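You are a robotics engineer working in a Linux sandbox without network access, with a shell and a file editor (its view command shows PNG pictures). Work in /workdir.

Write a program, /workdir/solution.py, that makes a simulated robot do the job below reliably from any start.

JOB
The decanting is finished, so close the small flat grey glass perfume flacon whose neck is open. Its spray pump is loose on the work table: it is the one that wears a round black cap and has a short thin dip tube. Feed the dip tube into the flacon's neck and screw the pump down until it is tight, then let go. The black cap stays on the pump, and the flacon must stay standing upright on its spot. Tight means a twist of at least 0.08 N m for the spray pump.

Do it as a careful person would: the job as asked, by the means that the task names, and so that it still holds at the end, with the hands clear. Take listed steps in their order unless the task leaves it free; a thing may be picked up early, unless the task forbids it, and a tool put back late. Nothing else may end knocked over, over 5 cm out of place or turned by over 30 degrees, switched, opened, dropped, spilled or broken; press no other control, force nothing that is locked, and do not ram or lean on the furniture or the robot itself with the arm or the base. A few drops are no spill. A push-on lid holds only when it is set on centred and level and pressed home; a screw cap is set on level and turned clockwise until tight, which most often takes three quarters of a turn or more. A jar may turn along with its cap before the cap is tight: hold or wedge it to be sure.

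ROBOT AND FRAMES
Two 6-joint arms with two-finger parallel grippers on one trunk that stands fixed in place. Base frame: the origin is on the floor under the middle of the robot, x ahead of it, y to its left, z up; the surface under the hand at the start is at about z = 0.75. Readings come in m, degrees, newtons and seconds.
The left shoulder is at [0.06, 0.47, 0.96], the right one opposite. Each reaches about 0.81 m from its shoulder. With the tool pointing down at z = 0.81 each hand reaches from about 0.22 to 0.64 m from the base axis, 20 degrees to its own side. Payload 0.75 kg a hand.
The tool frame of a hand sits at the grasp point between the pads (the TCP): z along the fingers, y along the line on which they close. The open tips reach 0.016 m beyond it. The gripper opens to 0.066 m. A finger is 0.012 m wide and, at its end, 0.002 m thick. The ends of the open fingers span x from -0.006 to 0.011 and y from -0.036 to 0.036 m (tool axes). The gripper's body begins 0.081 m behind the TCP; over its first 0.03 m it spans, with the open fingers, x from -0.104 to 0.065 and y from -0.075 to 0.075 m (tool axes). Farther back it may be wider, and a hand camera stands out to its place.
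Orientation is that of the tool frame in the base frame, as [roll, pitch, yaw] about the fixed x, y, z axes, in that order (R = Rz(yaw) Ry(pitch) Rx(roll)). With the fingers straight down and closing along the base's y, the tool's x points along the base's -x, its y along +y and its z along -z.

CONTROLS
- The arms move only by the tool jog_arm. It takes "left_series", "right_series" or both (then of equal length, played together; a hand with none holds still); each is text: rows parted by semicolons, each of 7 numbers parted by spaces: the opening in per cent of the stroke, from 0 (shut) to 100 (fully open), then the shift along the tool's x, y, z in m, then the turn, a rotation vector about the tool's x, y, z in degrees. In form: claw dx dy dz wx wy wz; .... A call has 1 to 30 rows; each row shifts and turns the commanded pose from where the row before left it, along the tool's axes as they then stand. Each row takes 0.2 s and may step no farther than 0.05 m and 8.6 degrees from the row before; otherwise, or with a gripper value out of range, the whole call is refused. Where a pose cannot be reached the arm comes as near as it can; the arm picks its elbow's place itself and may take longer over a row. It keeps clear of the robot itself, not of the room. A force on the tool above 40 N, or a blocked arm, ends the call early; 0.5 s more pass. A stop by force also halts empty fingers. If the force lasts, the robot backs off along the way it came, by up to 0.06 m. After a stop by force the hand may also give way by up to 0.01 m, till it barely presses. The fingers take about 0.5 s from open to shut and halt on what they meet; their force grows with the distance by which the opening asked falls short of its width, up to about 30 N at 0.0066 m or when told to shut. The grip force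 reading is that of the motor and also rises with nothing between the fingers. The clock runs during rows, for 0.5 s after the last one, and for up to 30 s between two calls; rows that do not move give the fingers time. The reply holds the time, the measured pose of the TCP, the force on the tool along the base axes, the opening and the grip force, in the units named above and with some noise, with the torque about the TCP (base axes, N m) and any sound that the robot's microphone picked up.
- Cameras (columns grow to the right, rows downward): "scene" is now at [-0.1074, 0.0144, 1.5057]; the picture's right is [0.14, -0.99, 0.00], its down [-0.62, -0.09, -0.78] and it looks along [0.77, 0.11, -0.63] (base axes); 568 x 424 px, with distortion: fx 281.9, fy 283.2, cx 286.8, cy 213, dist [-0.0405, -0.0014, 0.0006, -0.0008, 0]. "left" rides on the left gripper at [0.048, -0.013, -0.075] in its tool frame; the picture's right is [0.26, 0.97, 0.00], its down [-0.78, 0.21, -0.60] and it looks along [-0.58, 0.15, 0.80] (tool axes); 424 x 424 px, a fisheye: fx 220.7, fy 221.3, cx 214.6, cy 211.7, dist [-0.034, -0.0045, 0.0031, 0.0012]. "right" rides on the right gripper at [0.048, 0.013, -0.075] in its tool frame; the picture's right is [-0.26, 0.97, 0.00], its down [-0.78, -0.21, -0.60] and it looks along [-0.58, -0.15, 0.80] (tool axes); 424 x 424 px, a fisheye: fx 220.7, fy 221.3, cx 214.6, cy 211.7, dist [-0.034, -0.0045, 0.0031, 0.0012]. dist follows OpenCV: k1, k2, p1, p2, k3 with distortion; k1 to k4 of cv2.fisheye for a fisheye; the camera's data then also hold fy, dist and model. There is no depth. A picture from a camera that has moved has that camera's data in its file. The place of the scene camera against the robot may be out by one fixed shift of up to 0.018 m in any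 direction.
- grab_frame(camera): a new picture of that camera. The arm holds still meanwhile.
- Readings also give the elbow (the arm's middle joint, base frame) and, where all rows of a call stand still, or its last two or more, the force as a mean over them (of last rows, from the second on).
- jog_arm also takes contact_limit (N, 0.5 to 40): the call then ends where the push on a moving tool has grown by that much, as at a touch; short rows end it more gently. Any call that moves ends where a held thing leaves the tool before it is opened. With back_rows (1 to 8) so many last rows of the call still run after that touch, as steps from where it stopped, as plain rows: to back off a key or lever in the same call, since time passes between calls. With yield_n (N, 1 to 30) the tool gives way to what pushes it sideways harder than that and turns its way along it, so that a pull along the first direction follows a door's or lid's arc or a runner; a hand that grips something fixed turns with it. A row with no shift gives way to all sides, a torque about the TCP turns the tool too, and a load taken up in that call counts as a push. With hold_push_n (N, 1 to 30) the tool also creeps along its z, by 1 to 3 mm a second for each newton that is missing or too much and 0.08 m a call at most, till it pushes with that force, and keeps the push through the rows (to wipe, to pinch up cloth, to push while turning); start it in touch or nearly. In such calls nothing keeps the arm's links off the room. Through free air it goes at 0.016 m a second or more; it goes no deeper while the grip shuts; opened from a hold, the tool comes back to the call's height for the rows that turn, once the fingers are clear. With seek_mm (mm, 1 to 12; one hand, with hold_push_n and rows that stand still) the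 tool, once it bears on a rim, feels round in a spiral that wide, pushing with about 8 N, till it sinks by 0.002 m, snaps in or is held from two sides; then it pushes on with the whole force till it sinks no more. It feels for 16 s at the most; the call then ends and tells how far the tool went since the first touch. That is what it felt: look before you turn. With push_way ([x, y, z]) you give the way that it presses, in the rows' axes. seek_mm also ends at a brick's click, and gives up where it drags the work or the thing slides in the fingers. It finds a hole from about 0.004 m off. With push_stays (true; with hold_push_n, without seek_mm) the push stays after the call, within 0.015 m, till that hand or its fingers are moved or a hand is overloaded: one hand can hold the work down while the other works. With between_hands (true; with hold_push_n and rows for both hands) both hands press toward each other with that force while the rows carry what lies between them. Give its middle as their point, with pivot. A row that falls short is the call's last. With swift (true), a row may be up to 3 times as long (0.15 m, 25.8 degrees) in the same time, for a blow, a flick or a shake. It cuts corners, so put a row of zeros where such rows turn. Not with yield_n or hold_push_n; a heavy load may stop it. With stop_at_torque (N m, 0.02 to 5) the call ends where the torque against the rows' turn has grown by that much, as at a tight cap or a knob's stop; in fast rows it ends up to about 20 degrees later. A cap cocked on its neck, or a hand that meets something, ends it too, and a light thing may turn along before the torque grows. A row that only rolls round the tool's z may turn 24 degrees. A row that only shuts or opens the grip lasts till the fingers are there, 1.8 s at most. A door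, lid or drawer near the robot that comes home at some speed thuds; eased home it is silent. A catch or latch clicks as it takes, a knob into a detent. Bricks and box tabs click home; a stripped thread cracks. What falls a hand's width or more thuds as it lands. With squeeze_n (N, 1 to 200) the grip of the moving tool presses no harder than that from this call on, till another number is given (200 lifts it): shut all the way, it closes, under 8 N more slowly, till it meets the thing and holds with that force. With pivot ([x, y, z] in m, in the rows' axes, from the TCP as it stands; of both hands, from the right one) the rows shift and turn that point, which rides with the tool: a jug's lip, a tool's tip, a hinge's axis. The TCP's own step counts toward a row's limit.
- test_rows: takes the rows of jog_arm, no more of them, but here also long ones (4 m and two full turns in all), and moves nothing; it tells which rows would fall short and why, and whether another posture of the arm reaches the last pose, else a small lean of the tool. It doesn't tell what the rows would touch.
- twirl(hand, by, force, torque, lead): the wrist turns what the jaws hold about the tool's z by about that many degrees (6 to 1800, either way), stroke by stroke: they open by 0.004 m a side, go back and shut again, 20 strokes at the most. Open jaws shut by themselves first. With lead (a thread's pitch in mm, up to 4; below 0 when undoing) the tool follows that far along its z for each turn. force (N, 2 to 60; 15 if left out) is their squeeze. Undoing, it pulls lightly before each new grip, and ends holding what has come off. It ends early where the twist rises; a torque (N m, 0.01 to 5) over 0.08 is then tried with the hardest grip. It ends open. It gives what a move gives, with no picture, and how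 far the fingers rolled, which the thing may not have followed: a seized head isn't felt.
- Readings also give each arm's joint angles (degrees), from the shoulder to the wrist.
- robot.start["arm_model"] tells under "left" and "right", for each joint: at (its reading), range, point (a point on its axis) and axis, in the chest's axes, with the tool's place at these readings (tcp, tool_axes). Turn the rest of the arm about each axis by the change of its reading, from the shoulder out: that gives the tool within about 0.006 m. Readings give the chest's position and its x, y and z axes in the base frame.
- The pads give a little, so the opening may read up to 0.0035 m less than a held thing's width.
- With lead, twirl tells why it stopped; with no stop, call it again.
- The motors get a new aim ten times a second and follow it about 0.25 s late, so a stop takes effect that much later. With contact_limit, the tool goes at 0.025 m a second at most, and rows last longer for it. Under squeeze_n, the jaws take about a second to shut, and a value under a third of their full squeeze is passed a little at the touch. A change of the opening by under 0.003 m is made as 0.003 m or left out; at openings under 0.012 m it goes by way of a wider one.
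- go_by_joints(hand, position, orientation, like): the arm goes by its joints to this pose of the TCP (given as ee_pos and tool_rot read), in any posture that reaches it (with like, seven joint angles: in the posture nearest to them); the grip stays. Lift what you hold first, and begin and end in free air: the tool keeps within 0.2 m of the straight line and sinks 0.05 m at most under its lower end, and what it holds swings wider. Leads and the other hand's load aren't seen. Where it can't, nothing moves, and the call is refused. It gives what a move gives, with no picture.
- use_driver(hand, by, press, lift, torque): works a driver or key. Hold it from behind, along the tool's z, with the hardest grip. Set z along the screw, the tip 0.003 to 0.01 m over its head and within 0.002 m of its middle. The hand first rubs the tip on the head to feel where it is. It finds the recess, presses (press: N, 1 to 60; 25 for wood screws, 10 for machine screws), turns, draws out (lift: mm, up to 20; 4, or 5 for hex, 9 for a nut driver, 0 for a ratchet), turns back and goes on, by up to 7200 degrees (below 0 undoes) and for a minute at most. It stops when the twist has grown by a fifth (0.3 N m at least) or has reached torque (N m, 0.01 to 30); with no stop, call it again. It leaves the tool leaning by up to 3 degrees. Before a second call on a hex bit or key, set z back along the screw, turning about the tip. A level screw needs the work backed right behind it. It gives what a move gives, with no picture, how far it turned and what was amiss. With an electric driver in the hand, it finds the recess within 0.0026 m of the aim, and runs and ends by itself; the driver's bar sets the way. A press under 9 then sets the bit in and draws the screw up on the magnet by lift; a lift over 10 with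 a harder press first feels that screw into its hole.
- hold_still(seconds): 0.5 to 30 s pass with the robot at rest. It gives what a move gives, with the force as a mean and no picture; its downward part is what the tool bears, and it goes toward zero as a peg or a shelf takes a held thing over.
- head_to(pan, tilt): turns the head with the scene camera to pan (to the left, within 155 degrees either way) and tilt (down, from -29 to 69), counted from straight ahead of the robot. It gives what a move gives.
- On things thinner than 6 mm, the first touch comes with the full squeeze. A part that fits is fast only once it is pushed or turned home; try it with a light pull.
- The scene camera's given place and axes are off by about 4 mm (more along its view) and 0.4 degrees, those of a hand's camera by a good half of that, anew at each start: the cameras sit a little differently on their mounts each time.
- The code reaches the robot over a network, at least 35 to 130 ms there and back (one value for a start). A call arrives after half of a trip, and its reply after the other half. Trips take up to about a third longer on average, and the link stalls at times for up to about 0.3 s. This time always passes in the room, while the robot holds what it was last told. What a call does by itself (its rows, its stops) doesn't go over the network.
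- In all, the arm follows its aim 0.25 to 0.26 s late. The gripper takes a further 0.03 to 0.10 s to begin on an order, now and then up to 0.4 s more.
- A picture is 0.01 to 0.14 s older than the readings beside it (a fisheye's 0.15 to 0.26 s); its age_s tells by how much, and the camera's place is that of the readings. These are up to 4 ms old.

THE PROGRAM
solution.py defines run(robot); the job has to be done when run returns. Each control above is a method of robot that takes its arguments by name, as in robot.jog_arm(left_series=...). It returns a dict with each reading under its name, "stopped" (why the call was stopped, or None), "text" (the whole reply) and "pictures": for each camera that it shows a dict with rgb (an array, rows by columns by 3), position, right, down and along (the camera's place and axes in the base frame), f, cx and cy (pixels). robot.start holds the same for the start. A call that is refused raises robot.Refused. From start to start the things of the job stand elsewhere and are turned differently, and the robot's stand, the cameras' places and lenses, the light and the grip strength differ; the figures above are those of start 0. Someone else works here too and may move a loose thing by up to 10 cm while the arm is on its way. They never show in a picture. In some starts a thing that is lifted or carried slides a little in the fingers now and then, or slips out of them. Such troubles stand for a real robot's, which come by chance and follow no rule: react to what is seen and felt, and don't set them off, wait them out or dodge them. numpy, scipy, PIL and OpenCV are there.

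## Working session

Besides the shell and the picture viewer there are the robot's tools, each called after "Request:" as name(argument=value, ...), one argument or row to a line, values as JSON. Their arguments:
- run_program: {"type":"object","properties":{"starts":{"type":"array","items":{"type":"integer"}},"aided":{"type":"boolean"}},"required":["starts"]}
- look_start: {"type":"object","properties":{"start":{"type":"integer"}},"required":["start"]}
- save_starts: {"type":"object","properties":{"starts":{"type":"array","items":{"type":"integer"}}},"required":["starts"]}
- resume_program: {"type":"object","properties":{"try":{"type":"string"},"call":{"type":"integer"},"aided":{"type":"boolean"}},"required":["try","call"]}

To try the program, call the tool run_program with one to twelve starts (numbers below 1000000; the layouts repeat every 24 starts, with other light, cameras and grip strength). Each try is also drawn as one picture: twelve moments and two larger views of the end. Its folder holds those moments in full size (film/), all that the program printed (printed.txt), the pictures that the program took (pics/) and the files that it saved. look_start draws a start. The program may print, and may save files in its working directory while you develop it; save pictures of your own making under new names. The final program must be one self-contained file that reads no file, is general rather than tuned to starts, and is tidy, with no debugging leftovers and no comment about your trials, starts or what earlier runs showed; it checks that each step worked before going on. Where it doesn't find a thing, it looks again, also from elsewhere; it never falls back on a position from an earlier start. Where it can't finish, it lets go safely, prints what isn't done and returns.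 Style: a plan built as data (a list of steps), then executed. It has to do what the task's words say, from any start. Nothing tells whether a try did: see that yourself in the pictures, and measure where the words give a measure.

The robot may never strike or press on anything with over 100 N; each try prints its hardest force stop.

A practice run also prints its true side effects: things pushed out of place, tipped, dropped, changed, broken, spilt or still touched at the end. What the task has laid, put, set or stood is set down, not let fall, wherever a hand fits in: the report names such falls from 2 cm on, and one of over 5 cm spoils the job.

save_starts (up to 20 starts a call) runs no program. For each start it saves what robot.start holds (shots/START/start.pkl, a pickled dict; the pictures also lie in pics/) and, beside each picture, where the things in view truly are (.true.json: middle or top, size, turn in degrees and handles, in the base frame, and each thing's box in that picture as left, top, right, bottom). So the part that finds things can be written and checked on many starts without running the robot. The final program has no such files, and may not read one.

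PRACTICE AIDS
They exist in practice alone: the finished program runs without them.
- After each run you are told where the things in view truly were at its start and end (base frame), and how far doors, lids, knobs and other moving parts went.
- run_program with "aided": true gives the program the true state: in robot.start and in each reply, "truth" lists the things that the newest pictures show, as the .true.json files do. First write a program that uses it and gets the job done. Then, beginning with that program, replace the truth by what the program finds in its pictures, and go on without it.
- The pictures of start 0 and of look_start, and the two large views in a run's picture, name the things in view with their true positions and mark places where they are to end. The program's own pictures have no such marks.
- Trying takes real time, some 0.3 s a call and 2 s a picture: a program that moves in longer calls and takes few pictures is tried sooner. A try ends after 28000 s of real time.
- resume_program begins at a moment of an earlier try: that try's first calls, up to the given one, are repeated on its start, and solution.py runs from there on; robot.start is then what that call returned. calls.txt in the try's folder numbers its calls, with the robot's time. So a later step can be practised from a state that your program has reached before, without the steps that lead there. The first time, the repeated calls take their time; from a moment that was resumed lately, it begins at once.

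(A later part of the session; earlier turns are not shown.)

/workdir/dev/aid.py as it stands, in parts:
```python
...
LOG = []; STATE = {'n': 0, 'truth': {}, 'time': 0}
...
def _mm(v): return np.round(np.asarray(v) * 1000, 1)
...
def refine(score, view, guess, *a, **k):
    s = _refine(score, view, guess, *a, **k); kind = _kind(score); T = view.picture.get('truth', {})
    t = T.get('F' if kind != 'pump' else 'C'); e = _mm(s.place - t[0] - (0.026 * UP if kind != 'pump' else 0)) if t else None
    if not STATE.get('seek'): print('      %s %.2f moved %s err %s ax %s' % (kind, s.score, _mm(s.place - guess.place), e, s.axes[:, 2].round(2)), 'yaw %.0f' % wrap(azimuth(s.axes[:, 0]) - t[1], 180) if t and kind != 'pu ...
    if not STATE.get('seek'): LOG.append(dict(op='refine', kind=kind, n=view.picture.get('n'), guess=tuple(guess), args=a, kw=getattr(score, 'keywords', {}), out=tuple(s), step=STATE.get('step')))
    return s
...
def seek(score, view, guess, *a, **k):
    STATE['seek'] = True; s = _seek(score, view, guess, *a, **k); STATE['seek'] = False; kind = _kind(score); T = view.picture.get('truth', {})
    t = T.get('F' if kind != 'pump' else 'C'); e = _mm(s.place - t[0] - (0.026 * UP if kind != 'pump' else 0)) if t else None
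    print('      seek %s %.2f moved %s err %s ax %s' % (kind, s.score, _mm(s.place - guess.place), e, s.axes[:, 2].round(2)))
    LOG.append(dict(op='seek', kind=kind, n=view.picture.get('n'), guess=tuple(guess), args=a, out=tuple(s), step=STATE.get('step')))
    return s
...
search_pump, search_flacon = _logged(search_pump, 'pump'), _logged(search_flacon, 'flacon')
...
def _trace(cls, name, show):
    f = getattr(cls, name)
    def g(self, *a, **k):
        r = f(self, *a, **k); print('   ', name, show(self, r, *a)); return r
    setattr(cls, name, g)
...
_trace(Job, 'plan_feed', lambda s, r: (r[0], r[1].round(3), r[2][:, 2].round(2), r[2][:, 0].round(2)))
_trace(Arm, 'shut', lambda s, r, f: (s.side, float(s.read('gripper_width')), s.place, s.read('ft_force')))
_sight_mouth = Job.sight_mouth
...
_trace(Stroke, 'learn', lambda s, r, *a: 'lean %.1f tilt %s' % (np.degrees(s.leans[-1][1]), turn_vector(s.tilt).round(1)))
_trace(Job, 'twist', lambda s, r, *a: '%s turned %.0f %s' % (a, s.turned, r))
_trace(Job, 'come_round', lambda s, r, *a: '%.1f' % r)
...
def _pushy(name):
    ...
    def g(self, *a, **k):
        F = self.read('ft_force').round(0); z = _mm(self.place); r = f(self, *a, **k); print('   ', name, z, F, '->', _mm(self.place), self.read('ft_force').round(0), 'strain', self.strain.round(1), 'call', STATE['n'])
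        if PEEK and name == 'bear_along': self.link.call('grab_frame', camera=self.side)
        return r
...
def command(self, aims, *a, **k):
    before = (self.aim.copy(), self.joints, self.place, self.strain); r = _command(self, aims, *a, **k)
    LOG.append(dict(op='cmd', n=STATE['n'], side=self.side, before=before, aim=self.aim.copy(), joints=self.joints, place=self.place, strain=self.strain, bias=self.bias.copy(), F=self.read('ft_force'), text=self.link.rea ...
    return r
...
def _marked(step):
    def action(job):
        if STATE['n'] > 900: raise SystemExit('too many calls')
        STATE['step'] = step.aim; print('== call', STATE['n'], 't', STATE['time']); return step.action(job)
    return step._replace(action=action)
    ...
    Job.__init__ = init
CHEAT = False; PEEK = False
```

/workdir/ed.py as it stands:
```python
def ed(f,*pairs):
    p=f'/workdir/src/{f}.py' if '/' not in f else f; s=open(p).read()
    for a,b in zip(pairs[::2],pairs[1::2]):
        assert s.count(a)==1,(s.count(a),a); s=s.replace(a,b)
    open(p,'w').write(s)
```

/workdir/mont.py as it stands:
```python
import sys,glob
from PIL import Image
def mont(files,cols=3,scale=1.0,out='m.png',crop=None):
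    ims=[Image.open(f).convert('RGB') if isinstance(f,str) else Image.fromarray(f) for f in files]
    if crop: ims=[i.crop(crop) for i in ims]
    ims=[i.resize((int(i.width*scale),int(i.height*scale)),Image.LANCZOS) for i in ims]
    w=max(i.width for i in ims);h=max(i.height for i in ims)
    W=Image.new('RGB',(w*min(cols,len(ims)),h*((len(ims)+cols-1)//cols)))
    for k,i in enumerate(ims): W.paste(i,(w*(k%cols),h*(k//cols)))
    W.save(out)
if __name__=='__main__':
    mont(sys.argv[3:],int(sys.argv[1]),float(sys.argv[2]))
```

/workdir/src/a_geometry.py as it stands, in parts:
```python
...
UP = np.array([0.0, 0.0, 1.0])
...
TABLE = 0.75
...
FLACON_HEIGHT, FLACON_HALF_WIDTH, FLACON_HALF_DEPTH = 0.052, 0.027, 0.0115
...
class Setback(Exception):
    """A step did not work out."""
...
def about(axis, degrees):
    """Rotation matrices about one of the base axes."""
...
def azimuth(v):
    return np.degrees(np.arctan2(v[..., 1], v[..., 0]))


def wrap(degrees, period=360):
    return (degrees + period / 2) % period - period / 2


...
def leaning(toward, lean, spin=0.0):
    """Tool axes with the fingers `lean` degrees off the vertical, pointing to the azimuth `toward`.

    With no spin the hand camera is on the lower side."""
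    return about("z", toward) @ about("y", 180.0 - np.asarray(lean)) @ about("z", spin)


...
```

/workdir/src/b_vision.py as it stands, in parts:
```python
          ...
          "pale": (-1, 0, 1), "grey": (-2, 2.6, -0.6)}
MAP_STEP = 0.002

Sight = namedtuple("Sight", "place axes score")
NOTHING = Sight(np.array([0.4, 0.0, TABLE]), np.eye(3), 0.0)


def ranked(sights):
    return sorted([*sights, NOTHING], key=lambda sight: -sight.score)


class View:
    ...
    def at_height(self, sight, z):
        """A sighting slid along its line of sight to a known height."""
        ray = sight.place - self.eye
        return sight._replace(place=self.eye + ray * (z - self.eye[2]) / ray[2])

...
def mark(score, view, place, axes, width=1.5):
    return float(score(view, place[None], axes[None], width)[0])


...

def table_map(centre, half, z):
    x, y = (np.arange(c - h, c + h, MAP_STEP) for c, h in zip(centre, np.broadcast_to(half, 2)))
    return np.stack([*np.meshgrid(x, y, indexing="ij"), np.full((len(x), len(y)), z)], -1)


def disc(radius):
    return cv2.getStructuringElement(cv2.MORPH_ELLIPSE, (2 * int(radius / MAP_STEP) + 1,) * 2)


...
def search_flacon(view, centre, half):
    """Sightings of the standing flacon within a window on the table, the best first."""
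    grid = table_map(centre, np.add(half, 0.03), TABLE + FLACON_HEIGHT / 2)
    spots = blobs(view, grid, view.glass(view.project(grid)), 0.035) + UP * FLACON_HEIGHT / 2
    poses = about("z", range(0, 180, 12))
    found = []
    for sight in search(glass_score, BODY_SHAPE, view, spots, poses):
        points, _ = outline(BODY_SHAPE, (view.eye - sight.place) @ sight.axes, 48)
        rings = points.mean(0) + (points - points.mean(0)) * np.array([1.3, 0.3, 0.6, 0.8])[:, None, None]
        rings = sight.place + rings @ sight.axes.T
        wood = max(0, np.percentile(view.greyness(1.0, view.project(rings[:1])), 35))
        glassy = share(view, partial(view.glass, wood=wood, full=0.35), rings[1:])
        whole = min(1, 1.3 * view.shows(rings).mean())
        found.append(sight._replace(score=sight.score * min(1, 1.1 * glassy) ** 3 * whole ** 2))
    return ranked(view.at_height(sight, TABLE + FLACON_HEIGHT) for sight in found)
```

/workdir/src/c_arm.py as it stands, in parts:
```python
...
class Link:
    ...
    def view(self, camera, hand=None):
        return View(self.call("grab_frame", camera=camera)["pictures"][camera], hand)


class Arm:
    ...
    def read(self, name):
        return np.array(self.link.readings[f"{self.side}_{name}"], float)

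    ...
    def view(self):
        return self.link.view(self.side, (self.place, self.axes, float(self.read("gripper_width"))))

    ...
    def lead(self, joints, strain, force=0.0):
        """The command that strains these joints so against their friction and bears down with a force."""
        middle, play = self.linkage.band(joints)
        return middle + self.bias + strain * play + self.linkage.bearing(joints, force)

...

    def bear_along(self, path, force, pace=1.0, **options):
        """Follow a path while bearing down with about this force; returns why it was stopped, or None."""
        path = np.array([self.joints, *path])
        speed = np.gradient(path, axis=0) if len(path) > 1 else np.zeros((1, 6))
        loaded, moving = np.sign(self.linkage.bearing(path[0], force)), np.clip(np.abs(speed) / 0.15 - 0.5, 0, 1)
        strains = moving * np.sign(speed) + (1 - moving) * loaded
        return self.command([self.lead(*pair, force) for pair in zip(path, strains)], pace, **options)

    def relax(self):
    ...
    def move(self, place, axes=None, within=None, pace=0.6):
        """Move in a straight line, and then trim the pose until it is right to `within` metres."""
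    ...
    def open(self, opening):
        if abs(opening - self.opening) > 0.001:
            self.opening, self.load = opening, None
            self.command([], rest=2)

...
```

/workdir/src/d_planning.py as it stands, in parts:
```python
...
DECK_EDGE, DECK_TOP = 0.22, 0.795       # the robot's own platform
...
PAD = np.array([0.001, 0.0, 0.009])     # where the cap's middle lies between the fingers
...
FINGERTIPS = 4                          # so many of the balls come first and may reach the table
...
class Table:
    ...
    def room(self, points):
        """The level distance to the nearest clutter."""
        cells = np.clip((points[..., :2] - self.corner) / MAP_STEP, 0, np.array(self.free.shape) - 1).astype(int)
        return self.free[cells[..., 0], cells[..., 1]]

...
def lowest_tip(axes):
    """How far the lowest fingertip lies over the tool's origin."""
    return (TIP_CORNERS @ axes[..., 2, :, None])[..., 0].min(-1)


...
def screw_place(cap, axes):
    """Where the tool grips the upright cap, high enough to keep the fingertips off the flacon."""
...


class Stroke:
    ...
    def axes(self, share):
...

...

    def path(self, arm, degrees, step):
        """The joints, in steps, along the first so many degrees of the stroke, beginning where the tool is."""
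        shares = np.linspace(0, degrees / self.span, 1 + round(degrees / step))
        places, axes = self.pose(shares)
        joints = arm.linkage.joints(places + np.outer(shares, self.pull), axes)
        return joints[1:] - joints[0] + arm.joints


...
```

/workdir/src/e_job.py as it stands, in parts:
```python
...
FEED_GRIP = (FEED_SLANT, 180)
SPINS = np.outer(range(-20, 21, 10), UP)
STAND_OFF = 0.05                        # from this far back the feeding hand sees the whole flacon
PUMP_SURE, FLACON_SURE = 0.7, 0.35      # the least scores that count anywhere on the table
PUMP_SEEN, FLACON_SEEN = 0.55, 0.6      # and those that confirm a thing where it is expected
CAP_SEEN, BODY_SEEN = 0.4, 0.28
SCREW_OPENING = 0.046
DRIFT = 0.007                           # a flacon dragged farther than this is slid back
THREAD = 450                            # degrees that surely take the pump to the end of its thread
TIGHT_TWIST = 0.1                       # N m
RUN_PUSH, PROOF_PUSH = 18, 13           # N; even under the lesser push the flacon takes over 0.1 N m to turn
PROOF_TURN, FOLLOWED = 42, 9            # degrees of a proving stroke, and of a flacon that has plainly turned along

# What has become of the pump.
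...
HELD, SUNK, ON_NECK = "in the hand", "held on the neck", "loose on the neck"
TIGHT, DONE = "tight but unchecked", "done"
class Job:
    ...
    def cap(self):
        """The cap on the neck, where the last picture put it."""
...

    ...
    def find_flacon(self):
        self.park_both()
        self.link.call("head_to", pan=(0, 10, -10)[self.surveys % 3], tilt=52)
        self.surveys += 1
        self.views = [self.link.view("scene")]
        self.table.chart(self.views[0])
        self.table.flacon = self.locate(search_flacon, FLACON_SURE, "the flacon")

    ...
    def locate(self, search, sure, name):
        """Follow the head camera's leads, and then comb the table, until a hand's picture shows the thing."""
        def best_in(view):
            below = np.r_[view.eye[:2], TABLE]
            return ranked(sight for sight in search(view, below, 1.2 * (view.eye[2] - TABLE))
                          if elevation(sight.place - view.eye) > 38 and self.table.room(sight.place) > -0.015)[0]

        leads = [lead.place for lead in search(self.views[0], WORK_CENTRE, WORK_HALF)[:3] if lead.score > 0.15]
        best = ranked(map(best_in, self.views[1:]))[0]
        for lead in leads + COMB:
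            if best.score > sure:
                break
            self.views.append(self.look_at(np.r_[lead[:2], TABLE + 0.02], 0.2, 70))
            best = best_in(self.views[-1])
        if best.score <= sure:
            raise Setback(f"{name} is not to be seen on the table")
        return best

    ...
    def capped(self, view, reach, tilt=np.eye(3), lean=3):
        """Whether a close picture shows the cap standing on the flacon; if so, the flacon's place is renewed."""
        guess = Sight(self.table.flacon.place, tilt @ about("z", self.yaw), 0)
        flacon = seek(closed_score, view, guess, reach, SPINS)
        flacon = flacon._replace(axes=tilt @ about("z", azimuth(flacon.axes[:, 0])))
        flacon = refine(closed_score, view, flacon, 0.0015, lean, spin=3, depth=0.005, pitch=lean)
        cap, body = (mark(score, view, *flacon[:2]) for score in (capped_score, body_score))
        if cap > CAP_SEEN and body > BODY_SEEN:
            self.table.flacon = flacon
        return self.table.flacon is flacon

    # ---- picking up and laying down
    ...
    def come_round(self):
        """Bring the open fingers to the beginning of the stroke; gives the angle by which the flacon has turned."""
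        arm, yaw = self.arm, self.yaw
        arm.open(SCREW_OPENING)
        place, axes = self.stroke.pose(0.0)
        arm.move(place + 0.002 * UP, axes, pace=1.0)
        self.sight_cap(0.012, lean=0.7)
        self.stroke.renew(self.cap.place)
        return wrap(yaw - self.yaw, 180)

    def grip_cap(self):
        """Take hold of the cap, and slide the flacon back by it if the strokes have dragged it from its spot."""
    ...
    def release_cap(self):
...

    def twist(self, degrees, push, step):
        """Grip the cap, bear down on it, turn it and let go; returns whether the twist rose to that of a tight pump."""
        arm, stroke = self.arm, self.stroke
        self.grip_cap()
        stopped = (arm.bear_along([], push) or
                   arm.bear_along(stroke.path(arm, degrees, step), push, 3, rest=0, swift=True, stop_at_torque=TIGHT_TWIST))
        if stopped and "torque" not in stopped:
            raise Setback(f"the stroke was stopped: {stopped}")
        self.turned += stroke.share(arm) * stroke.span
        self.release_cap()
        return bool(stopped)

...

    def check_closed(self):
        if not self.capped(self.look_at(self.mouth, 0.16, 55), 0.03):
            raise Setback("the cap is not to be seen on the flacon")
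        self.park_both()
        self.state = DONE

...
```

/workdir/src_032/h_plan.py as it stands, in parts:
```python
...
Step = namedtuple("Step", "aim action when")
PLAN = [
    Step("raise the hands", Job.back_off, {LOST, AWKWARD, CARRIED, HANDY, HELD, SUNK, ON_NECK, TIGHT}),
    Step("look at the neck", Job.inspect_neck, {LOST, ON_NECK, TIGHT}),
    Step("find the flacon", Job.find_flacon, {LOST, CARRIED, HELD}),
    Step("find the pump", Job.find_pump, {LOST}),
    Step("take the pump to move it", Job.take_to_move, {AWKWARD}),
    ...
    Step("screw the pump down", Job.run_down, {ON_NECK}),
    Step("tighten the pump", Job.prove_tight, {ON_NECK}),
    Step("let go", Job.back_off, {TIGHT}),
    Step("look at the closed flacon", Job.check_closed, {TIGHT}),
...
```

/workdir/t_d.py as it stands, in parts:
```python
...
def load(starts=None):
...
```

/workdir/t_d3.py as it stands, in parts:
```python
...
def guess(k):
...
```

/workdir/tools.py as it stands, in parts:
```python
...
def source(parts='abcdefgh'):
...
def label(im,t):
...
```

```bash
cd /workdir; export OMP_NUM_THREADS=1; cat > t_pics.py <<'EOF'
"whole pictures: t_pics.py run:n1,n2 ..."
from tools import *
import sys
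ims=[]
for a in sys.argv[1:]:
    run,k=a.split(':'); L,P=pickle.load(open(f'runs/{run}/log.pkl','rb'))
    for n in map(int,k.split(',')): ims.append(label(cv2.resize(P[n]['rgb'],(426,318) if P[n]['rgb'].shape[1]>500 else (426,426))[:426].copy() if P[n]['rgb'].shape[1]<500 else np.vstack([cv2.resize(P[n]['rgb'],(426,318)),np.zeros((108,426,3),np.uint8)]),'%s %d'%(run,n)))
mont(ims,min(3,len(ims)),1)
EOF
grep -E "scene" runs/036_start50/debug.txt | cut -c1-30 | tr '\n' ' '; python - <<'EOF'
import pickle,numpy as np
np.set_printoptions(precision=0,suppress=True,linewidth=200)
L,P=pickle.load(open('/workdir/runs/036_start50/log.pkl','rb'))
for e in L:
    if e['op']=='cmd' and e['side']=='left' and 185<e['n']<300: print(e['n'],e['place']*1e3,e['joints'],e['F'])
EOF
```

```text
  [196 t=577] scene C[288 -91    [222 t=632] scene C[288 -91    [246 t=683] scene C[288 -91    [272 t=738] scene C[288 -91    [298 t=794] scene C[288 -91  190 [270. -63. 871.] [ 67.  32.  85.   7.  35. -13.] [-6. 16.  2.]
191 [271. -65. 879.] [ 67.  32.  83.   7.  36. -13.] [ 1. -0. -9.]
192 [271. -66. 879.] [ 67.  32.  84.   7.  35. -13.] [  8. -20.  -3.]
194 [ 288.  367. 1028.] [ 24. -20. 116.  -0.  84.  -1.] [11. -7.  3.]
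204 [328. 163. 883.] [ 51.  13. 109.  -4.  50.  23.] [-7. 10.  2.]
206 [ 288.  360. 1027.] [ 26. -19. 116.   0.  84.   0.] [11. -6.  2.]
212 [472. 169. 887.] [ 35.  30.  81.   5.  61. -28.] [-14.  11.   1.]
214 [ 289.  362. 1027.] [ 25. -19. 116.   0.  84.  -0.] [12. -8.  2.]
218 [272. -65. 877.] [ 67.  32.  84.   7.  36. -13.] [-6. 16.  3.]
220 [ 288.  364. 1026.] [ 25. -20. 117.  -0.  83.  -0.] [ 8. -4.  1.]
228 [325. 160. 887.] [ 51.  12. 109.  -5.  50.  24.] [-8. 10.  2.]
230 [ 289.  366. 1028.] [ 24. -19. 116.   0.  84.  -1.] [11. -7.  3.]
236 [475. 168. 883.] [ 34.  31.  80.   5.  62. -28.] [-14.  10.   1.]
238 [ 289.  365. 1024.] [ 25. -19. 117.  -0.  83.  -0.] [11. -7.  2.]
242 [272. -65. 878.] [ 67.  32.  84.   7.  36. -13.] [-7. 16.  2.]
244 [ 287.  367. 1026.] [ 24. -20. 117.   0.  84.  -1.] [12. -7.  2.]
254 [327. 163. 886.] [ 51.  12. 109.  -4.  50.  23.] [-7. 10.  2.]
256 [ 288.  365. 1028.] [ 25. -20. 116.   0.  84.  -1.] [11. -7.  3.]
262 [473. 170. 885.] [ 34.  30.  81.   5.  61. -28.] [-14.  10.   1.]
264 [ 288.  366. 1025.] [ 25. -20. 117.  -0.  83.  -1.] [12. -7.  3.]
268 [269. -66. 873.] [ 67.  32.  84.   7.  35. -13.] [-6. 16.  2.]
270 [ 289.  364. 1025.] [ 25. -19. 116.  -0.  84.  -0.] [11. -7.  2.]
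276 [389. 354. 884.] [  19.    8.  115.    0.   58. -100.] [-12.   4.   3.]
278 [328.  11. 887.] [ 56.  37.  68.   9.  72. -66.] [-11.  18.  -1.]
280 [332. 183. 887.] [ 42.  16. 104.  12.  62. -99.] [ 12. -12.  -4.]
282 [ 288.  366. 1027.] [ 24. -20. 116.   0.  84.  -1.] [12. -7.  3.]
288 [473. 169. 883.] [ 34.  30.  81.   5.  61. -28.] [-14.  11.   2.]
290 [ 288.  364. 1022.] [ 25. -20. 117.   0.  83.  -0.] [12. -8.  2.]
294 [273. -66. 877.] [ 67.  32.  83.   7.  36. -13.] [-5. 16.  3.]
296 [ 287.  365. 1027.] [ 25. -20. 116.  -0.  84.  -0.] [11. -8.  2.]
```

```bash
cd /workdir; export OMP_NUM_THREADS=1; python t_pics.py 036_start50:246,272,277,279,281,298; grep -E "search" runs/036_start50/debug.txt | tail -32 | head -14
```

```text
      search flacon 0.23/0.14 [286.7 -83.5 802. ] az 169
      search flacon 0.08/0.00 [589.7 104.7 802. ] az 87
      search flacon 0.03/0.03 [577.6 139.8 802. ] az 87
      search flacon 0.10/0.08 [ 550.1 -218.9  802. ] az 34
      search flacon 0.59/0.12 [283.3 -85.9 802. ] az 177
      search flacon 0.27/0.21 [281.8 -91.6 802. ] az -7
      search flacon 0.30/0.12 [278.1 -90.9 802. ] az 174
      search flacon 0.13/0.08 [425. 373. 802.] az 94
      search flacon 0.22/0.22 [285.8 -83.7 802. ] az 170
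      search flacon 0.05/0.01 [590.6 109.4 802. ] az 88
      search flacon 0.03/0.02 [698.1 279.  802. ] az 0
      search flacon 0.09/0.05 [ 581.2 -302.6  802. ] az 144
      search flacon 0.50/0.15 [282.3 -85.1 802. ] az 179
      search flacon 0.25/0.20 [281.8 -91.7 802. ] az -5
```

View /workdir/m.png

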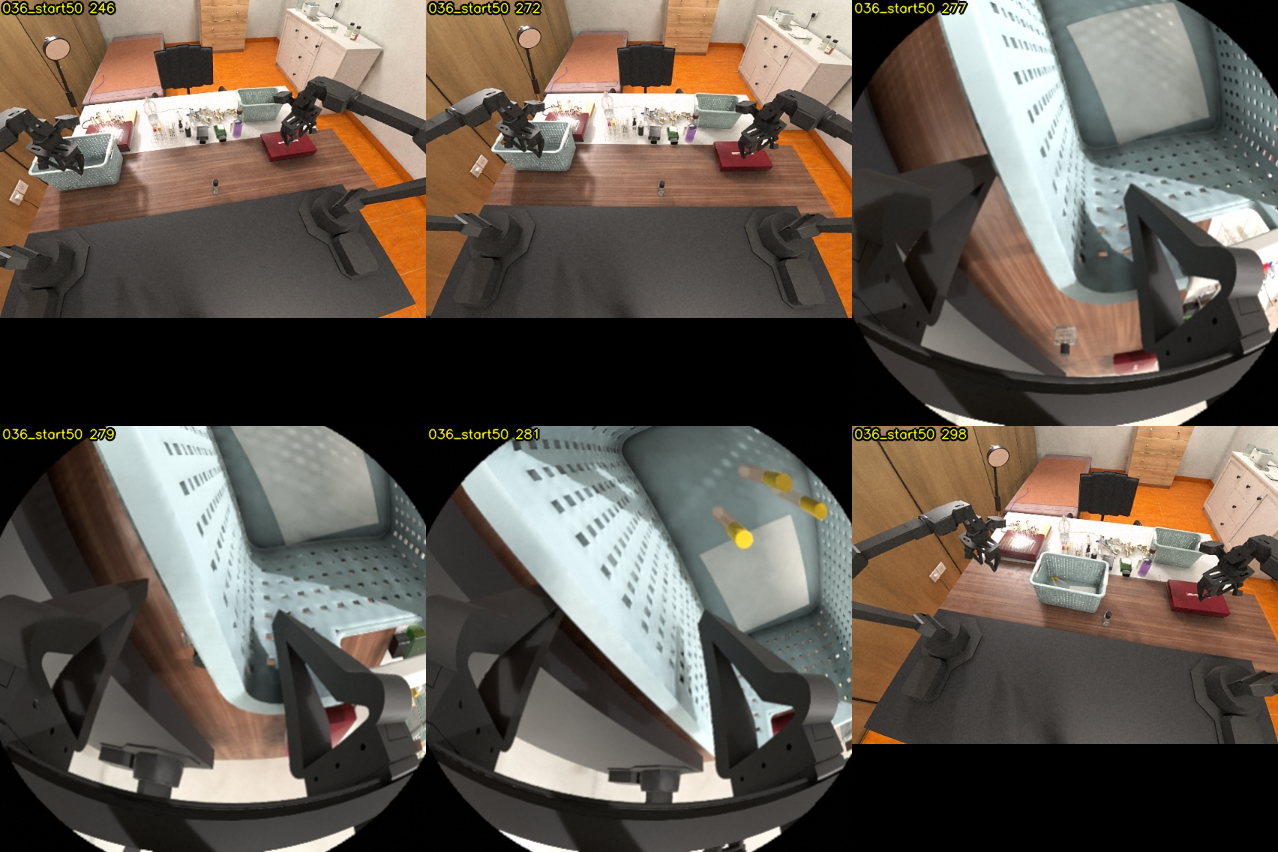

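```bash
cd /workdir; cat t_plan.py | head -40; cat tools.py; python - <<'EOF'
import json,glob,numpy as np
for s in (0,3,2):
    T=json.load(open(glob.glob(f'/workdir/shots/{s}/pics/*scene.true.json')[0]))
    T=T if isinstance(T,list) else T.get('things',T)
    print(s)
    for t in T:
        if (s==0 and t['centre'][0]<0.68) or 'basket' in t['name'] and t['centre'][0]<0.6 or 'box' in t['name'] and t['centre'][0]<0.6: print('  ',t['name'],t['centre'],t.get('size'),t.get('yaw'))
EOF
```

```text
from tools import *
import time
exec(source('abcde'))
class R: pass
for i in range(24):
    st=pickle.load(open(f'shots/{i}/start.pkl','rb')); r=R(); r.start=st; J=Job(r); T=shot_truth(i); t0=time.time()
    f=T['small perfume flacon']; p=T['round flacon cap']; mouth=np.array(f['centre'])+UP*.026; J.table.flacon=Sight(mouth,about('z',f['yaw']),1)
    J.pump=Sight(np.array(p['centre']),frame(heading(p['yaw']-90),UP),1)
    out='%2d'%i
    for k in range(3):
        c,a,g=J.plan_feed_grip()
        if c<8: break
        c,a,g=J.plan_carry(); spots,tubes,costs=J.staging_spots(); b=np.argmin(costs+J.grip_cost(a,spots,tubes,*g))
        out+=' carry %s %.1f %s -> %s %d'%(a.side[0],c,[int(x) for x in g],spots[b][:2].round(2),tubes[b]); J.pump=Sight(spots[b],frame(heading(tubes[b]),UP),1)
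    J.feeder=a; tw,P,A=J.plan_feed(); w=J.other(a); s=mouth-(P+A@w.camera)
    print(out,'| feed %s %.1f %d'%(a.side[0],c,wrap(tw)),'watch az %.0f el %.0f d %.2f lean %.0f camup %.1f'%(azimuth(s),elevation(s),length(s),np.degrees(np.arccos(-A[2,2])),A[2,0]),'%.1fs'%(time.time()-t0))
import json,pickle,glob,numpy as np,cv2
from PIL import Image
from mont import mont
np.set_printoptions(precision=4,suppress=True,linewidth=170)
def source(parts='abcdefgh'):
    return ''.join(open(f).read() for f in sorted(glob.glob('/workdir/src/*.py')) if f.split('/')[-1][0] in parts)
def pic(path):
    path=path.replace('.png',''); d=json.load(open(path+'.json')); d['rgb']=np.array(Image.open(path+'.png').convert('RGB')); return d
def shot_truth(i):
    seen={}
    for c in ['scene','left','right']:
        for t in json.load(open(f'/workdir/shots/{i}/pics/000_{c}.true.json'))['things']: seen[t['name']]=t
    return seen
def drawn(ns,view,sight,kind,half=0.05,n=240,layer=None,gamma=1.0):
    "rectified crop round a sighting with the model's outline"
    unit,UP,outline=ns['unit'],ns['UP'],ns['outline']; shape=ns['BODY_SHAPE'] if kind=='flacon' else ns['CAP_SHAPE']
    place,axes=sight[0],sight[1]; P=place+axes@(shape.mean(0)+(0.016*UP if kind=='pump' else 0.008*UP))
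    a=unit(P-view.eye); r=unit(np.cross(a,UP)); d=np.cross(a,r); g=np.linspace(-half,half,n)
    G=P+g[None,:,None]*r+g[:,None,None]*d; uv=view.project(G).astype(np.float32)
    if layer: im=np.repeat(np.clip(60+view.greyness(0.8,uv)*190,0,255).astype(np.uint8)[...,None],3,-1)
    else: im=(255*(cv2.remap(view.picture['rgb'],uv[...,0],uv[...,1],cv2.INTER_CUBIC)/255.)**gamma).astype(np.uint8)
    hid=~view.shows(G); im[hid&((np.indices(hid.shape).sum(0)%6)==0)]=(0,90,200)
    extra=ns['ring'](0.00525,0,12) if kind=='flacon' else np.outer([0.014,0.022,0.035,0.047],UP)
    for Q,col in [(outline(shape,(view.eye-place)@axes,40)[0],(0,255,0)),(extra,(255,0,0))]:
        D=place+Q@axes.T-view.eye; D=D/(D@a)[:,None]*np.linalg.norm(P-view.eye)
        for x,y in zip(D@r,D@d): cv2.circle(im,(int((x+half)/2/half*(n-1)*16),int((y+half)/2/half*(n-1)*16)),14,col,-1,cv2.LINE_AA,4)
    return np.ascontiguousarray(im)
def label(im,t):
    cv2.putText(im,t,(2,12),cv2.FONT_HERSHEY_SIMPLEX,0.42,(0,0,0),3,cv2.LINE_AA); cv2.putText(im,t,(2,12),cv2.FONT_HERSHEY_SIMPLEX,0.42,(255,255,0),1,cv2.LINE_AA); return im
0
   small perfume flacon [0.462, -0.038, 0.776] [0.054, 0.023, 0.052] -108.0
   round flacon cap [0.524, -0.03, 0.76] [0.022, 0.022, 0.028] -114.0
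   test tube [0.65, 0.067, 0.832] [0.015, 0.015, 0.15] 90.0
   test tube [0.652, 0.092, 0.832] [0.015, 0.015, 0.15] 90.0
   test tube [0.648, 0.042, 0.832] [0.015, 0.015, 0.15] 90.0
   test tube [0.653, 0.117, 0.832] [0.015, 0.015, 0.15] 90.0
   test tube [0.646, 0.017, 0.832] [0.015, 0.015, 0.15] 90.0
   toner cap [0.651, -0.314, 0.918] [0.028, 0.028, 0.022] 178.0
   test tube rack [0.663, 0.054, 0.786] [0.169, 0.07, 0.072] 86.0
   flacon cap [0.633, -0.121, 0.764] [0.033, 0.023, 0.029] 84.0
   flacon cap [0.629, -0.229, 0.764] [0.038, 0.023, 0.029] 93.0
   toner bottle [0.651, -0.314, 0.835] [0.049, 0.049, 0.17] 178.0
   white wiping cloth [0.525, 0.37, 0.754] None None
   large storage basket [0.526, 0.432, 0.83] [0.31, 0.2, 0.16] 89.0
3
2
```

```bash
cd /workdir; cp -r src src_047; cat ed.py; python - <<'EOF'
from ed import ed
ed('d_planning', '''        bare = cv2.morphologyEx(wood, cv2.MORPH_CLOSE, disc(0.05)) | (grid[..., 0] < DECK_EDGE + 0.04)''',
 '''        bare = cv2.morphologyEx(wood, cv2.MORPH_CLOSE, np.ones_like(disc(0.045))) | (grid[..., 0] < DECK_EDGE + 0.04)''',
 '''        gaps = [np.where(np.arange(len(radii)) < FINGERTIPS, 1.0, z - TABLE),''',
 '''        room = self.room(centres) + np.interp(np.abs(centres[..., 1]), (0.2, 0.25), (MAT_BORDER, -OVERHANG))
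        gaps = [np.where(np.arange(len(radii)) < FINGERTIPS, 1.0, z - TABLE),''',
 'np.maximum(self.room(centres) + 0.03, 0)', 'np.maximum(room, 0)',
 '''GLARE = 40  ''', '''MAT_BORDER, OVERHANG = 0.03, 0.02       # ahead it begins with a flat mat; at the sides rims may jut out
GLARE = 40  ''',
 '''    return cap + 0.003 * UP - axes @ PAD''',
 '''    places = cap - axes @ PAD
    return places + (cap[..., 2] - 0.004 - places[..., 2] - lowest_tip(axes) + 0.001)[..., None] * UP''')
EOF
python - <<'EOF'
import sys; sys.path.insert(0,'/workdir')
from tools import *
exec(source('abcd'))
for lean in (0,10,20,30,40):
  for spin in (0,180):
    ax=leaning(0.0,lean,spin); tips=np.array([[x,0,0.016] for x in (-0.006,0.011)])
    old=0.003*UP-ax@PAD; new=screw_place(np.zeros(3),ax)
    print(lean,spin,'old tips',((old+tips@ax.T)*1e3)[:,[0,2]].round(0).tolist(),'new',((new+tips@ax.T)*1e3)[:,[0,2]].round(0).tolist())
EOF
```

```text
def ed(f,*pairs):
    p=f'/workdir/src/{f}.py' if '/' not in f else f; s=open(p).read()
    for a,b in zip(pairs[::2],pairs[1::2]):
        assert s.count(a)==1,(s.count(a),a); s=s.replace(a,b)
    open(p,'w').write(s)
0 0 old tips [[7.0, -4.0], [-10.0, -4.0]] new [[7.0, -3.0], [-10.0, -3.0]]
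0 180 old tips [[-7.0, -4.0], [10.0, -4.0]] new [[-7.0, -3.0], [10.0, -3.0]]
10 0 old tips [[8.0, -3.0], [-9.0, -6.0]] new [[8.0, -0.0], [-9.0, -3.0]]
10 180 old tips [[-6.0, -5.0], [11.0, -2.0]] new [[-6.0, -3.0], [11.0, -0.0]]
20 0 old tips [[9.0, -1.0], [-7.0, -7.0]] new [[9.0, 3.0], [-7.0, -3.0]]
20 180 old tips [[-4.0, -6.0], [12.0, -0.0]] new [[-4.0, -3.0], [12.0, 3.0]]
30 0 old tips [[10.0, 0.0], [-5.0, -8.0]] new [[10.0, 5.0], [-5.0, -3.0]]
30 180 old tips [[-3.0, -7.0], [12.0, 2.0]] new [[-3.0, -3.0], [12.0, 6.0]]
40 0 old tips [[10.0, 2.0], [-3.0, -9.0]] new [[10.0, 8.0], [-3.0, -3.0]]
40 180 old tips [[-1.0, -7.0], [12.0, 4.0]] new [[-1.0, -3.0], [12.0, 8.0]]
```

```bash
cd /workdir; python - <<'EOF'
from ed import ed
ed('d_planning','''    places = cap - axes @ PAD
    return places + (cap[..., 2] - 0.004 - places[..., 2] - lowest_tip(axes) + 0.001)[..., None] * UP''',
 '''    return cap + 0.003 * UP - axes @ PAD''',
 '''    def path(self, arm, degrees, step):
        """The joints, in steps, along the first so many degrees of the stroke, beginning where the tool is."""
        shares = np.linspace(0, degrees / self.span, 1 + round(degrees / step))
''','''    def path(self, arm):
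        """The joints along the stroke, a step for each row, beginning where the tool is."""
        shares = np.linspace(0, 1, 1 + round(self.span / 14))
''')
ed('b_vision','''def table_map(centre''','''def seek_closed(view, guess, reach, tilt=np.eye(3), lean=3):
    """The flacon with the cap on its neck, within reach of a guess and turned any way; None if it is not there."""
    for spins in (SPINS, np.outer(range(-90, 90, 10), UP)):
        flacon = seek(closed_score, view, guess._replace(axes=tilt @ about("z", azimuth(guess.axes[:, 0]))), reach, spins)
        flacon = flacon._replace(axes=tilt @ about("z", azimuth(flacon.axes[:, 0])))
        flacon = refine(closed_score, view, flacon, 0.0015, lean, spin=3, depth=0.005, pitch=lean)
        if mark(capped_score, view, *flacon[:2]) > CAP_SEEN and mark(body_score, view, *flacon[:2]) > BODY_SEEN:
            return flacon
    return None


def table_map(centre''',
'''MAP_STEP = 0.002
''','''MAP_STEP = 0.002
SPINS = np.outer(range(-20, 21, 10), UP)
PUMP_SURE, FLACON_SURE = 0.7, 0.35      # the least scores that count anywhere on the table
PUMP_SEEN, FLACON_SEEN = 0.55, 0.6      # and those that confirm a thing where it is expected
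CAP_SEEN, BODY_SEEN = 0.4, 0.28
''',
'''    return ranked(view.at_height(sight, TABLE + FLACON_HEIGHT) for sight in found)
''','''    return ranked(view.at_height(sight, TABLE + FLACON_HEIGHT) for sight in found)


def search_any_flacon(view, centre, half):
    """The same where the cap may stand on its neck and hide much of it."""
    sights = search_flacon(view, centre, half)
    closed = view.hand and sights[0].score > 0.1 and seek_closed(view, sights[0], 0.01)
    return [closed] if closed else sights
''')
ed('e_job','''SPINS = np.outer(range(-20, 21, 10), UP)
''','','''PUMP_SURE, FLACON_SURE = 0.7, 0.35      # the least scores that count anywhere on the table
PUMP_SEEN, FLACON_SEEN = 0.55, 0.6      # and those that confirm a thing where it is expected
CAP_SEEN, BODY_SEEN = 0.4, 0.28
''','',
'''        guess = Sight(self.table.flacon.place, tilt @ about("z", self.yaw), 0)
        flacon = seek(closed_score, view, guess, reach, SPINS)
        flacon = flacon._replace(axes=tilt @ about("z", azimuth(flacon.axes[:, 0])))
        flacon = refine(closed_score, view, flacon, 0.0015, lean, spin=3, depth=0.005, pitch=lean)
        cap, body = (mark(score, view, *flacon[:2]) for score in (capped_score, body_score))
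        if cap > CAP_SEEN and body > BODY_SEEN:
            self.table.flacon = flacon
        return self.table.flacon is flacon
''','''        flacon = seek_closed(view, self.table.flacon, reach, tilt, lean)
        self.table.flacon = flacon or self.table.flacon
        return bool(flacon)
''',
'self.locate(search_flacon, FLACON_SURE','self.locate(search_any_flacon if self.feeds else search_flacon, FLACON_SURE',
'''WORK_HALF)[:3] if lead.score > 0.15]''','''WORK_HALF)[:3]
                 if lead.score > 0.15 and self.table.room(lead.place) > -0.015]''',
'return wrap(yaw - self.yaw, 180)','return wrap(yaw - self.yaw - 70, 180) + 70',
'''THREAD = 450                            # degrees that surely take the pump to the end of its thread
TIGHT_TWIST = 0.1                       # N m
RUN_PUSH, PROOF_PUSH = 18, 13           # N; even under the lesser push the flacon takes over 0.1 N m to turn
PROOF_TURN, FOLLOWED = 42, 9            # degrees of a proving stroke, and of a flacon that has plainly turned along
''','''THREAD = 600                            # degrees that surely take the pump to the end of its thread
PUSH = 6                                # N; keeps the flacon from turning, yet does not prise the cap off the pump
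''')
s=open('src/e_job.py').read()
a=s.index('    def twist(self, degrees, push, step):'); b=s.index('    def check_closed(self):')
s=s[:a]+'''    def twist(self):
        """Grip the cap, bear down on it, turn it through the stroke and let go; gives the twists felt on the way."""
        arm, twists = self.arm, []
        self.grip_cap()
        for part in [[], *np.array_split(self.stroke.path(arm), 3)]:
            arm.bear_along(part, PUSH)
            twists.append(arm.read("ft_torque") @ arm.axes[:, 2])
        self.release_cap()
        return twists

    def run_down(self):
        """Turn the pump to the end of its thread, pressing the flacon onto the table so that it stays."""
        for _ in range(12):
            self.twist()
            self.turned += self.stroke.span - self.come_round()
            if self.turned > THREAD:
                self.state = TIGHT
                return
        raise Setback("the pump does not run down its thread")

'''+s[b:]
open('src/e_job.py','w').write(s)
ed('c_arm','''    def bear_along(self, path, force, pace=1.0, **options):
        """Follow a path while bearing down with about this force; returns why it was stopped, or None."""''',
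'''    def bear_along(self, path, force):
        """Follow a path of one step a row while bearing down with about this force."""''',
'''        return self.command([self.lead(*pair, force) for pair in zip(path, strains)], pace, **options)
''','''        stopped = self.command([self.lead(*pair, force) for pair in zip(path, strains)], 3, swift=True)
        if stopped:
            raise Setback(f"the {self.side} arm was stopped: {stopped}")
''')
ed('h_plan','''    Step("tighten the pump", Job.prove_tight, {ON_NECK}),
''','')
ed('/workdir/dev/aid.py',"""_trace(Job, 'twist', lambda s, r, *a: '%s turned %.0f %s' % (a, s.turned, r))""","""_trace(Job, 'twist', lambda s, r, *a: 'turned %.0f %s' % (s.turned, np.round(r, 2)))""",
"(s.side, float(s.read('gripper_width')), s.place,","(s.side, float(s.read('gripper_width')), float(s.read('grip_force')), s.place,",
"""        if PEEK and name""","""        if name == 'bear_along':
            T = [self.read('ft_torque')]
            for _ in range(EXTRA): self.command([], rest=1); T.append(self.read('ft_torque'))
            LOG.append(dict(op='bear', n=STATE['n'], T=np.array(T), F=self.read('ft_force'), axes=self.axes, place=self.place, joints=self.joints, strain=self.strain, rows=len(a[0]), grip=float(self.read('grip_force')), side=self.side))
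        if PEEK and name""","CHEAT = False;","EXTRA = 2; CHEAT = False;")
EOF
cat > dev/exp11.py <<'EOF'

def lift_test(job):
    arm = job.arm; job.grip_cap(); start = arm.place; arm.view()
    arm.move(start + 0.012 * UP); arm.view(); t = STATE['truth']
    print('TEST lifted', _mm(arm.place - start), 'LATCHED' if t['C'][0][2] - t['F'][0][2] < 0.038 else 'OFF', t['C'][0][2], t['F'][0][2])
    arm.move(start); job.release_cap()
PLAN.insert([s.aim for s in PLAN].index('let go'), _marked(Step('lift test', lift_test, {TIGHT})))
EOF
./build.sh aid exp11; export OMP_NUM_THREADS=1; sed -i 's/J.feeder=a; tw/J.arm=a; tw/' t_plan.py; timeout 550 python t_plan.py 2>&1 | cut -c1-170
```

```text
1685 solution.py
 0 carry r 4.5 [-10, 0, -16] -> [ 0.42 -0.15] 135 | feed r 0.0 80 watch az -40 el 39 d 0.16 lean 60 camup 0.9 0.9s
 1 carry l 0.7 [-20, 0, 0] -> [0.42 0.09] 30 | feed l 0.0 -20 watch az 81 el 30 d 0.20 lean 50 camup -0.8 0.9s
 2 carry l 0.6 [-20, 0, 0] -> [0.42 0.  ] 90 | feed r 0.0 160 watch az -100 el 39 d 0.16 lean 60 camup 0.9 0.9s
 3 carry r 17.9 [40, 0, -16] -> [ 0.42 -0.03] 0 | feed r 0.0 90 watch az -21 el 30 d 0.20 lean 50 camup -0.8 0.9s
 4 carry l 1.2 [-15, 180, 8] -> [0.45 0.18] 30 | feed l 0.0 -10 watch az 100 el 39 d 0.16 lean 60 camup 0.9 0.9s
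 5 carry l 3.0 [-35, 180, 8] -> [0.39 0.09] 60 | feed l 0.4 -30 watch az 85 el 39 d 0.16 lean 60 camup 0.9 0.9s
 6 carry l 3.5 [10, 0, -16] -> [0.45 0.15] 15 | feed l 0.0 -10 watch az 100 el 39 d 0.16 lean 60 camup 0.9 0.9s
 7 carry l 3.3 [-30, 180, 0] -> [0.45 0.  ] 90 | feed r 2.0 70 watch az -40 el 39 d 0.16 lean 60 camup 0.9 0.9s
 8 carry l 0.8 [-20, 0, 0] -> [0.42 0.09] 30 | feed l 0.0 -30 watch az 85 el 39 d 0.16 lean 60 camup 0.9 1.0s
 9 carry l 0.6 [-20, 0, 0] -> [0.42 0.03] 90 | feed r 0.0 130 watch az -130 el 39 d 0.16 lean 60 camup 0.9 1.0s
10 carry l 0.9 [-20, 180, 0] -> [0.42 0.09] 30 | feed l 0.0 -10 watch az 96 el 30 d 0.20 lean 50 camup -0.8 0.9s
11 carry r 1.2 [-20, 0, -8] -> [ 0.42 -0.03] 270 | feed l 0.0 -130 watch az 130 el 39 d 0.16 lean 60 camup 0.9 1.0s
12 carry l 0.8 [-20, 0, 0] -> [0.42 0.09] 30 | feed l 0.1 -30 watch az 81 el 30 d 0.20 lean 50 camup -0.8 0.9s
13 carry l 0.9 [-20, 0, 0] -> [0.39 0.09] 60 | feed l 0.9 -30 watch az 81 el 30 d 0.20 lean 50 camup -0.8 0.9s
14 carry l 2.9 [-35, 180, 8] -> [0.39 0.09] 240 | feed l 0.0 -30 watch az 85 el 39 d 0.16 lean 60 camup 0.9 0.9s
15 carry r 1.2 [-20, 0, -8] -> [ 0.42 -0.03] 270 | feed l 0.0 -100 watch az 160 el 39 d 0.16 lean 60 camup 0.9 0.9s
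16 carry l 0.3 [-10, 180, 0] -> [0.45 0.12] 15 | feed l 0.0 -10 watch az 96 el 30 d 0.20 lean 50 camup -0.8 0.9s
17 carry l 1.3 [-30, 180, 0] -> [0.45 0.  ] 90 | feed r 0.0 130 watch az -130 el 39 d 0.16 lean 60 camup 0.9 0.8s
18 carry l 1.5 [-15, 0, 0] -> [0.42 0.12] 15 | feed l 0.0 -120 watch az 130 el 39 d 0.16 lean 60 camup 0.9 0.9s
19 carry l 0.8 [-20, 0, 0] -> [0.42 0.09] 30 | feed l 0.0 -30 watch az 81 el 30 d 0.20 lean 50 camup -0.8 0.9s
20 carry r 1.6 [-20, 0, -8] -> [ 0.36 -0.06] 105 | feed r 0.2 80 watch az -40 el 39 d 0.16 lean 60 camup 0.9 0.8s
21 carry l 0.7 [-20, 0, 0] -> [0.45 0.  ] 90 | feed r 0.0 130 watch az -130 el 39 d 0.16 lean 60 camup 0.9 0.8s
22 carry l 0.7 [-20, 180, 0] -> [ 0.42 -0.03] 105 | feed r 0.0 100 watch az -6 el 30 d 0.20 lean 50 camup -0.8 0.8s
23 carry l 0.3 [-10, 180, 0] -> [0.45 0.12] 270 | feed l 0.0 -20 watch az 85 el 39 d 0.16 lean 60 camup 0.9 0.8s
```

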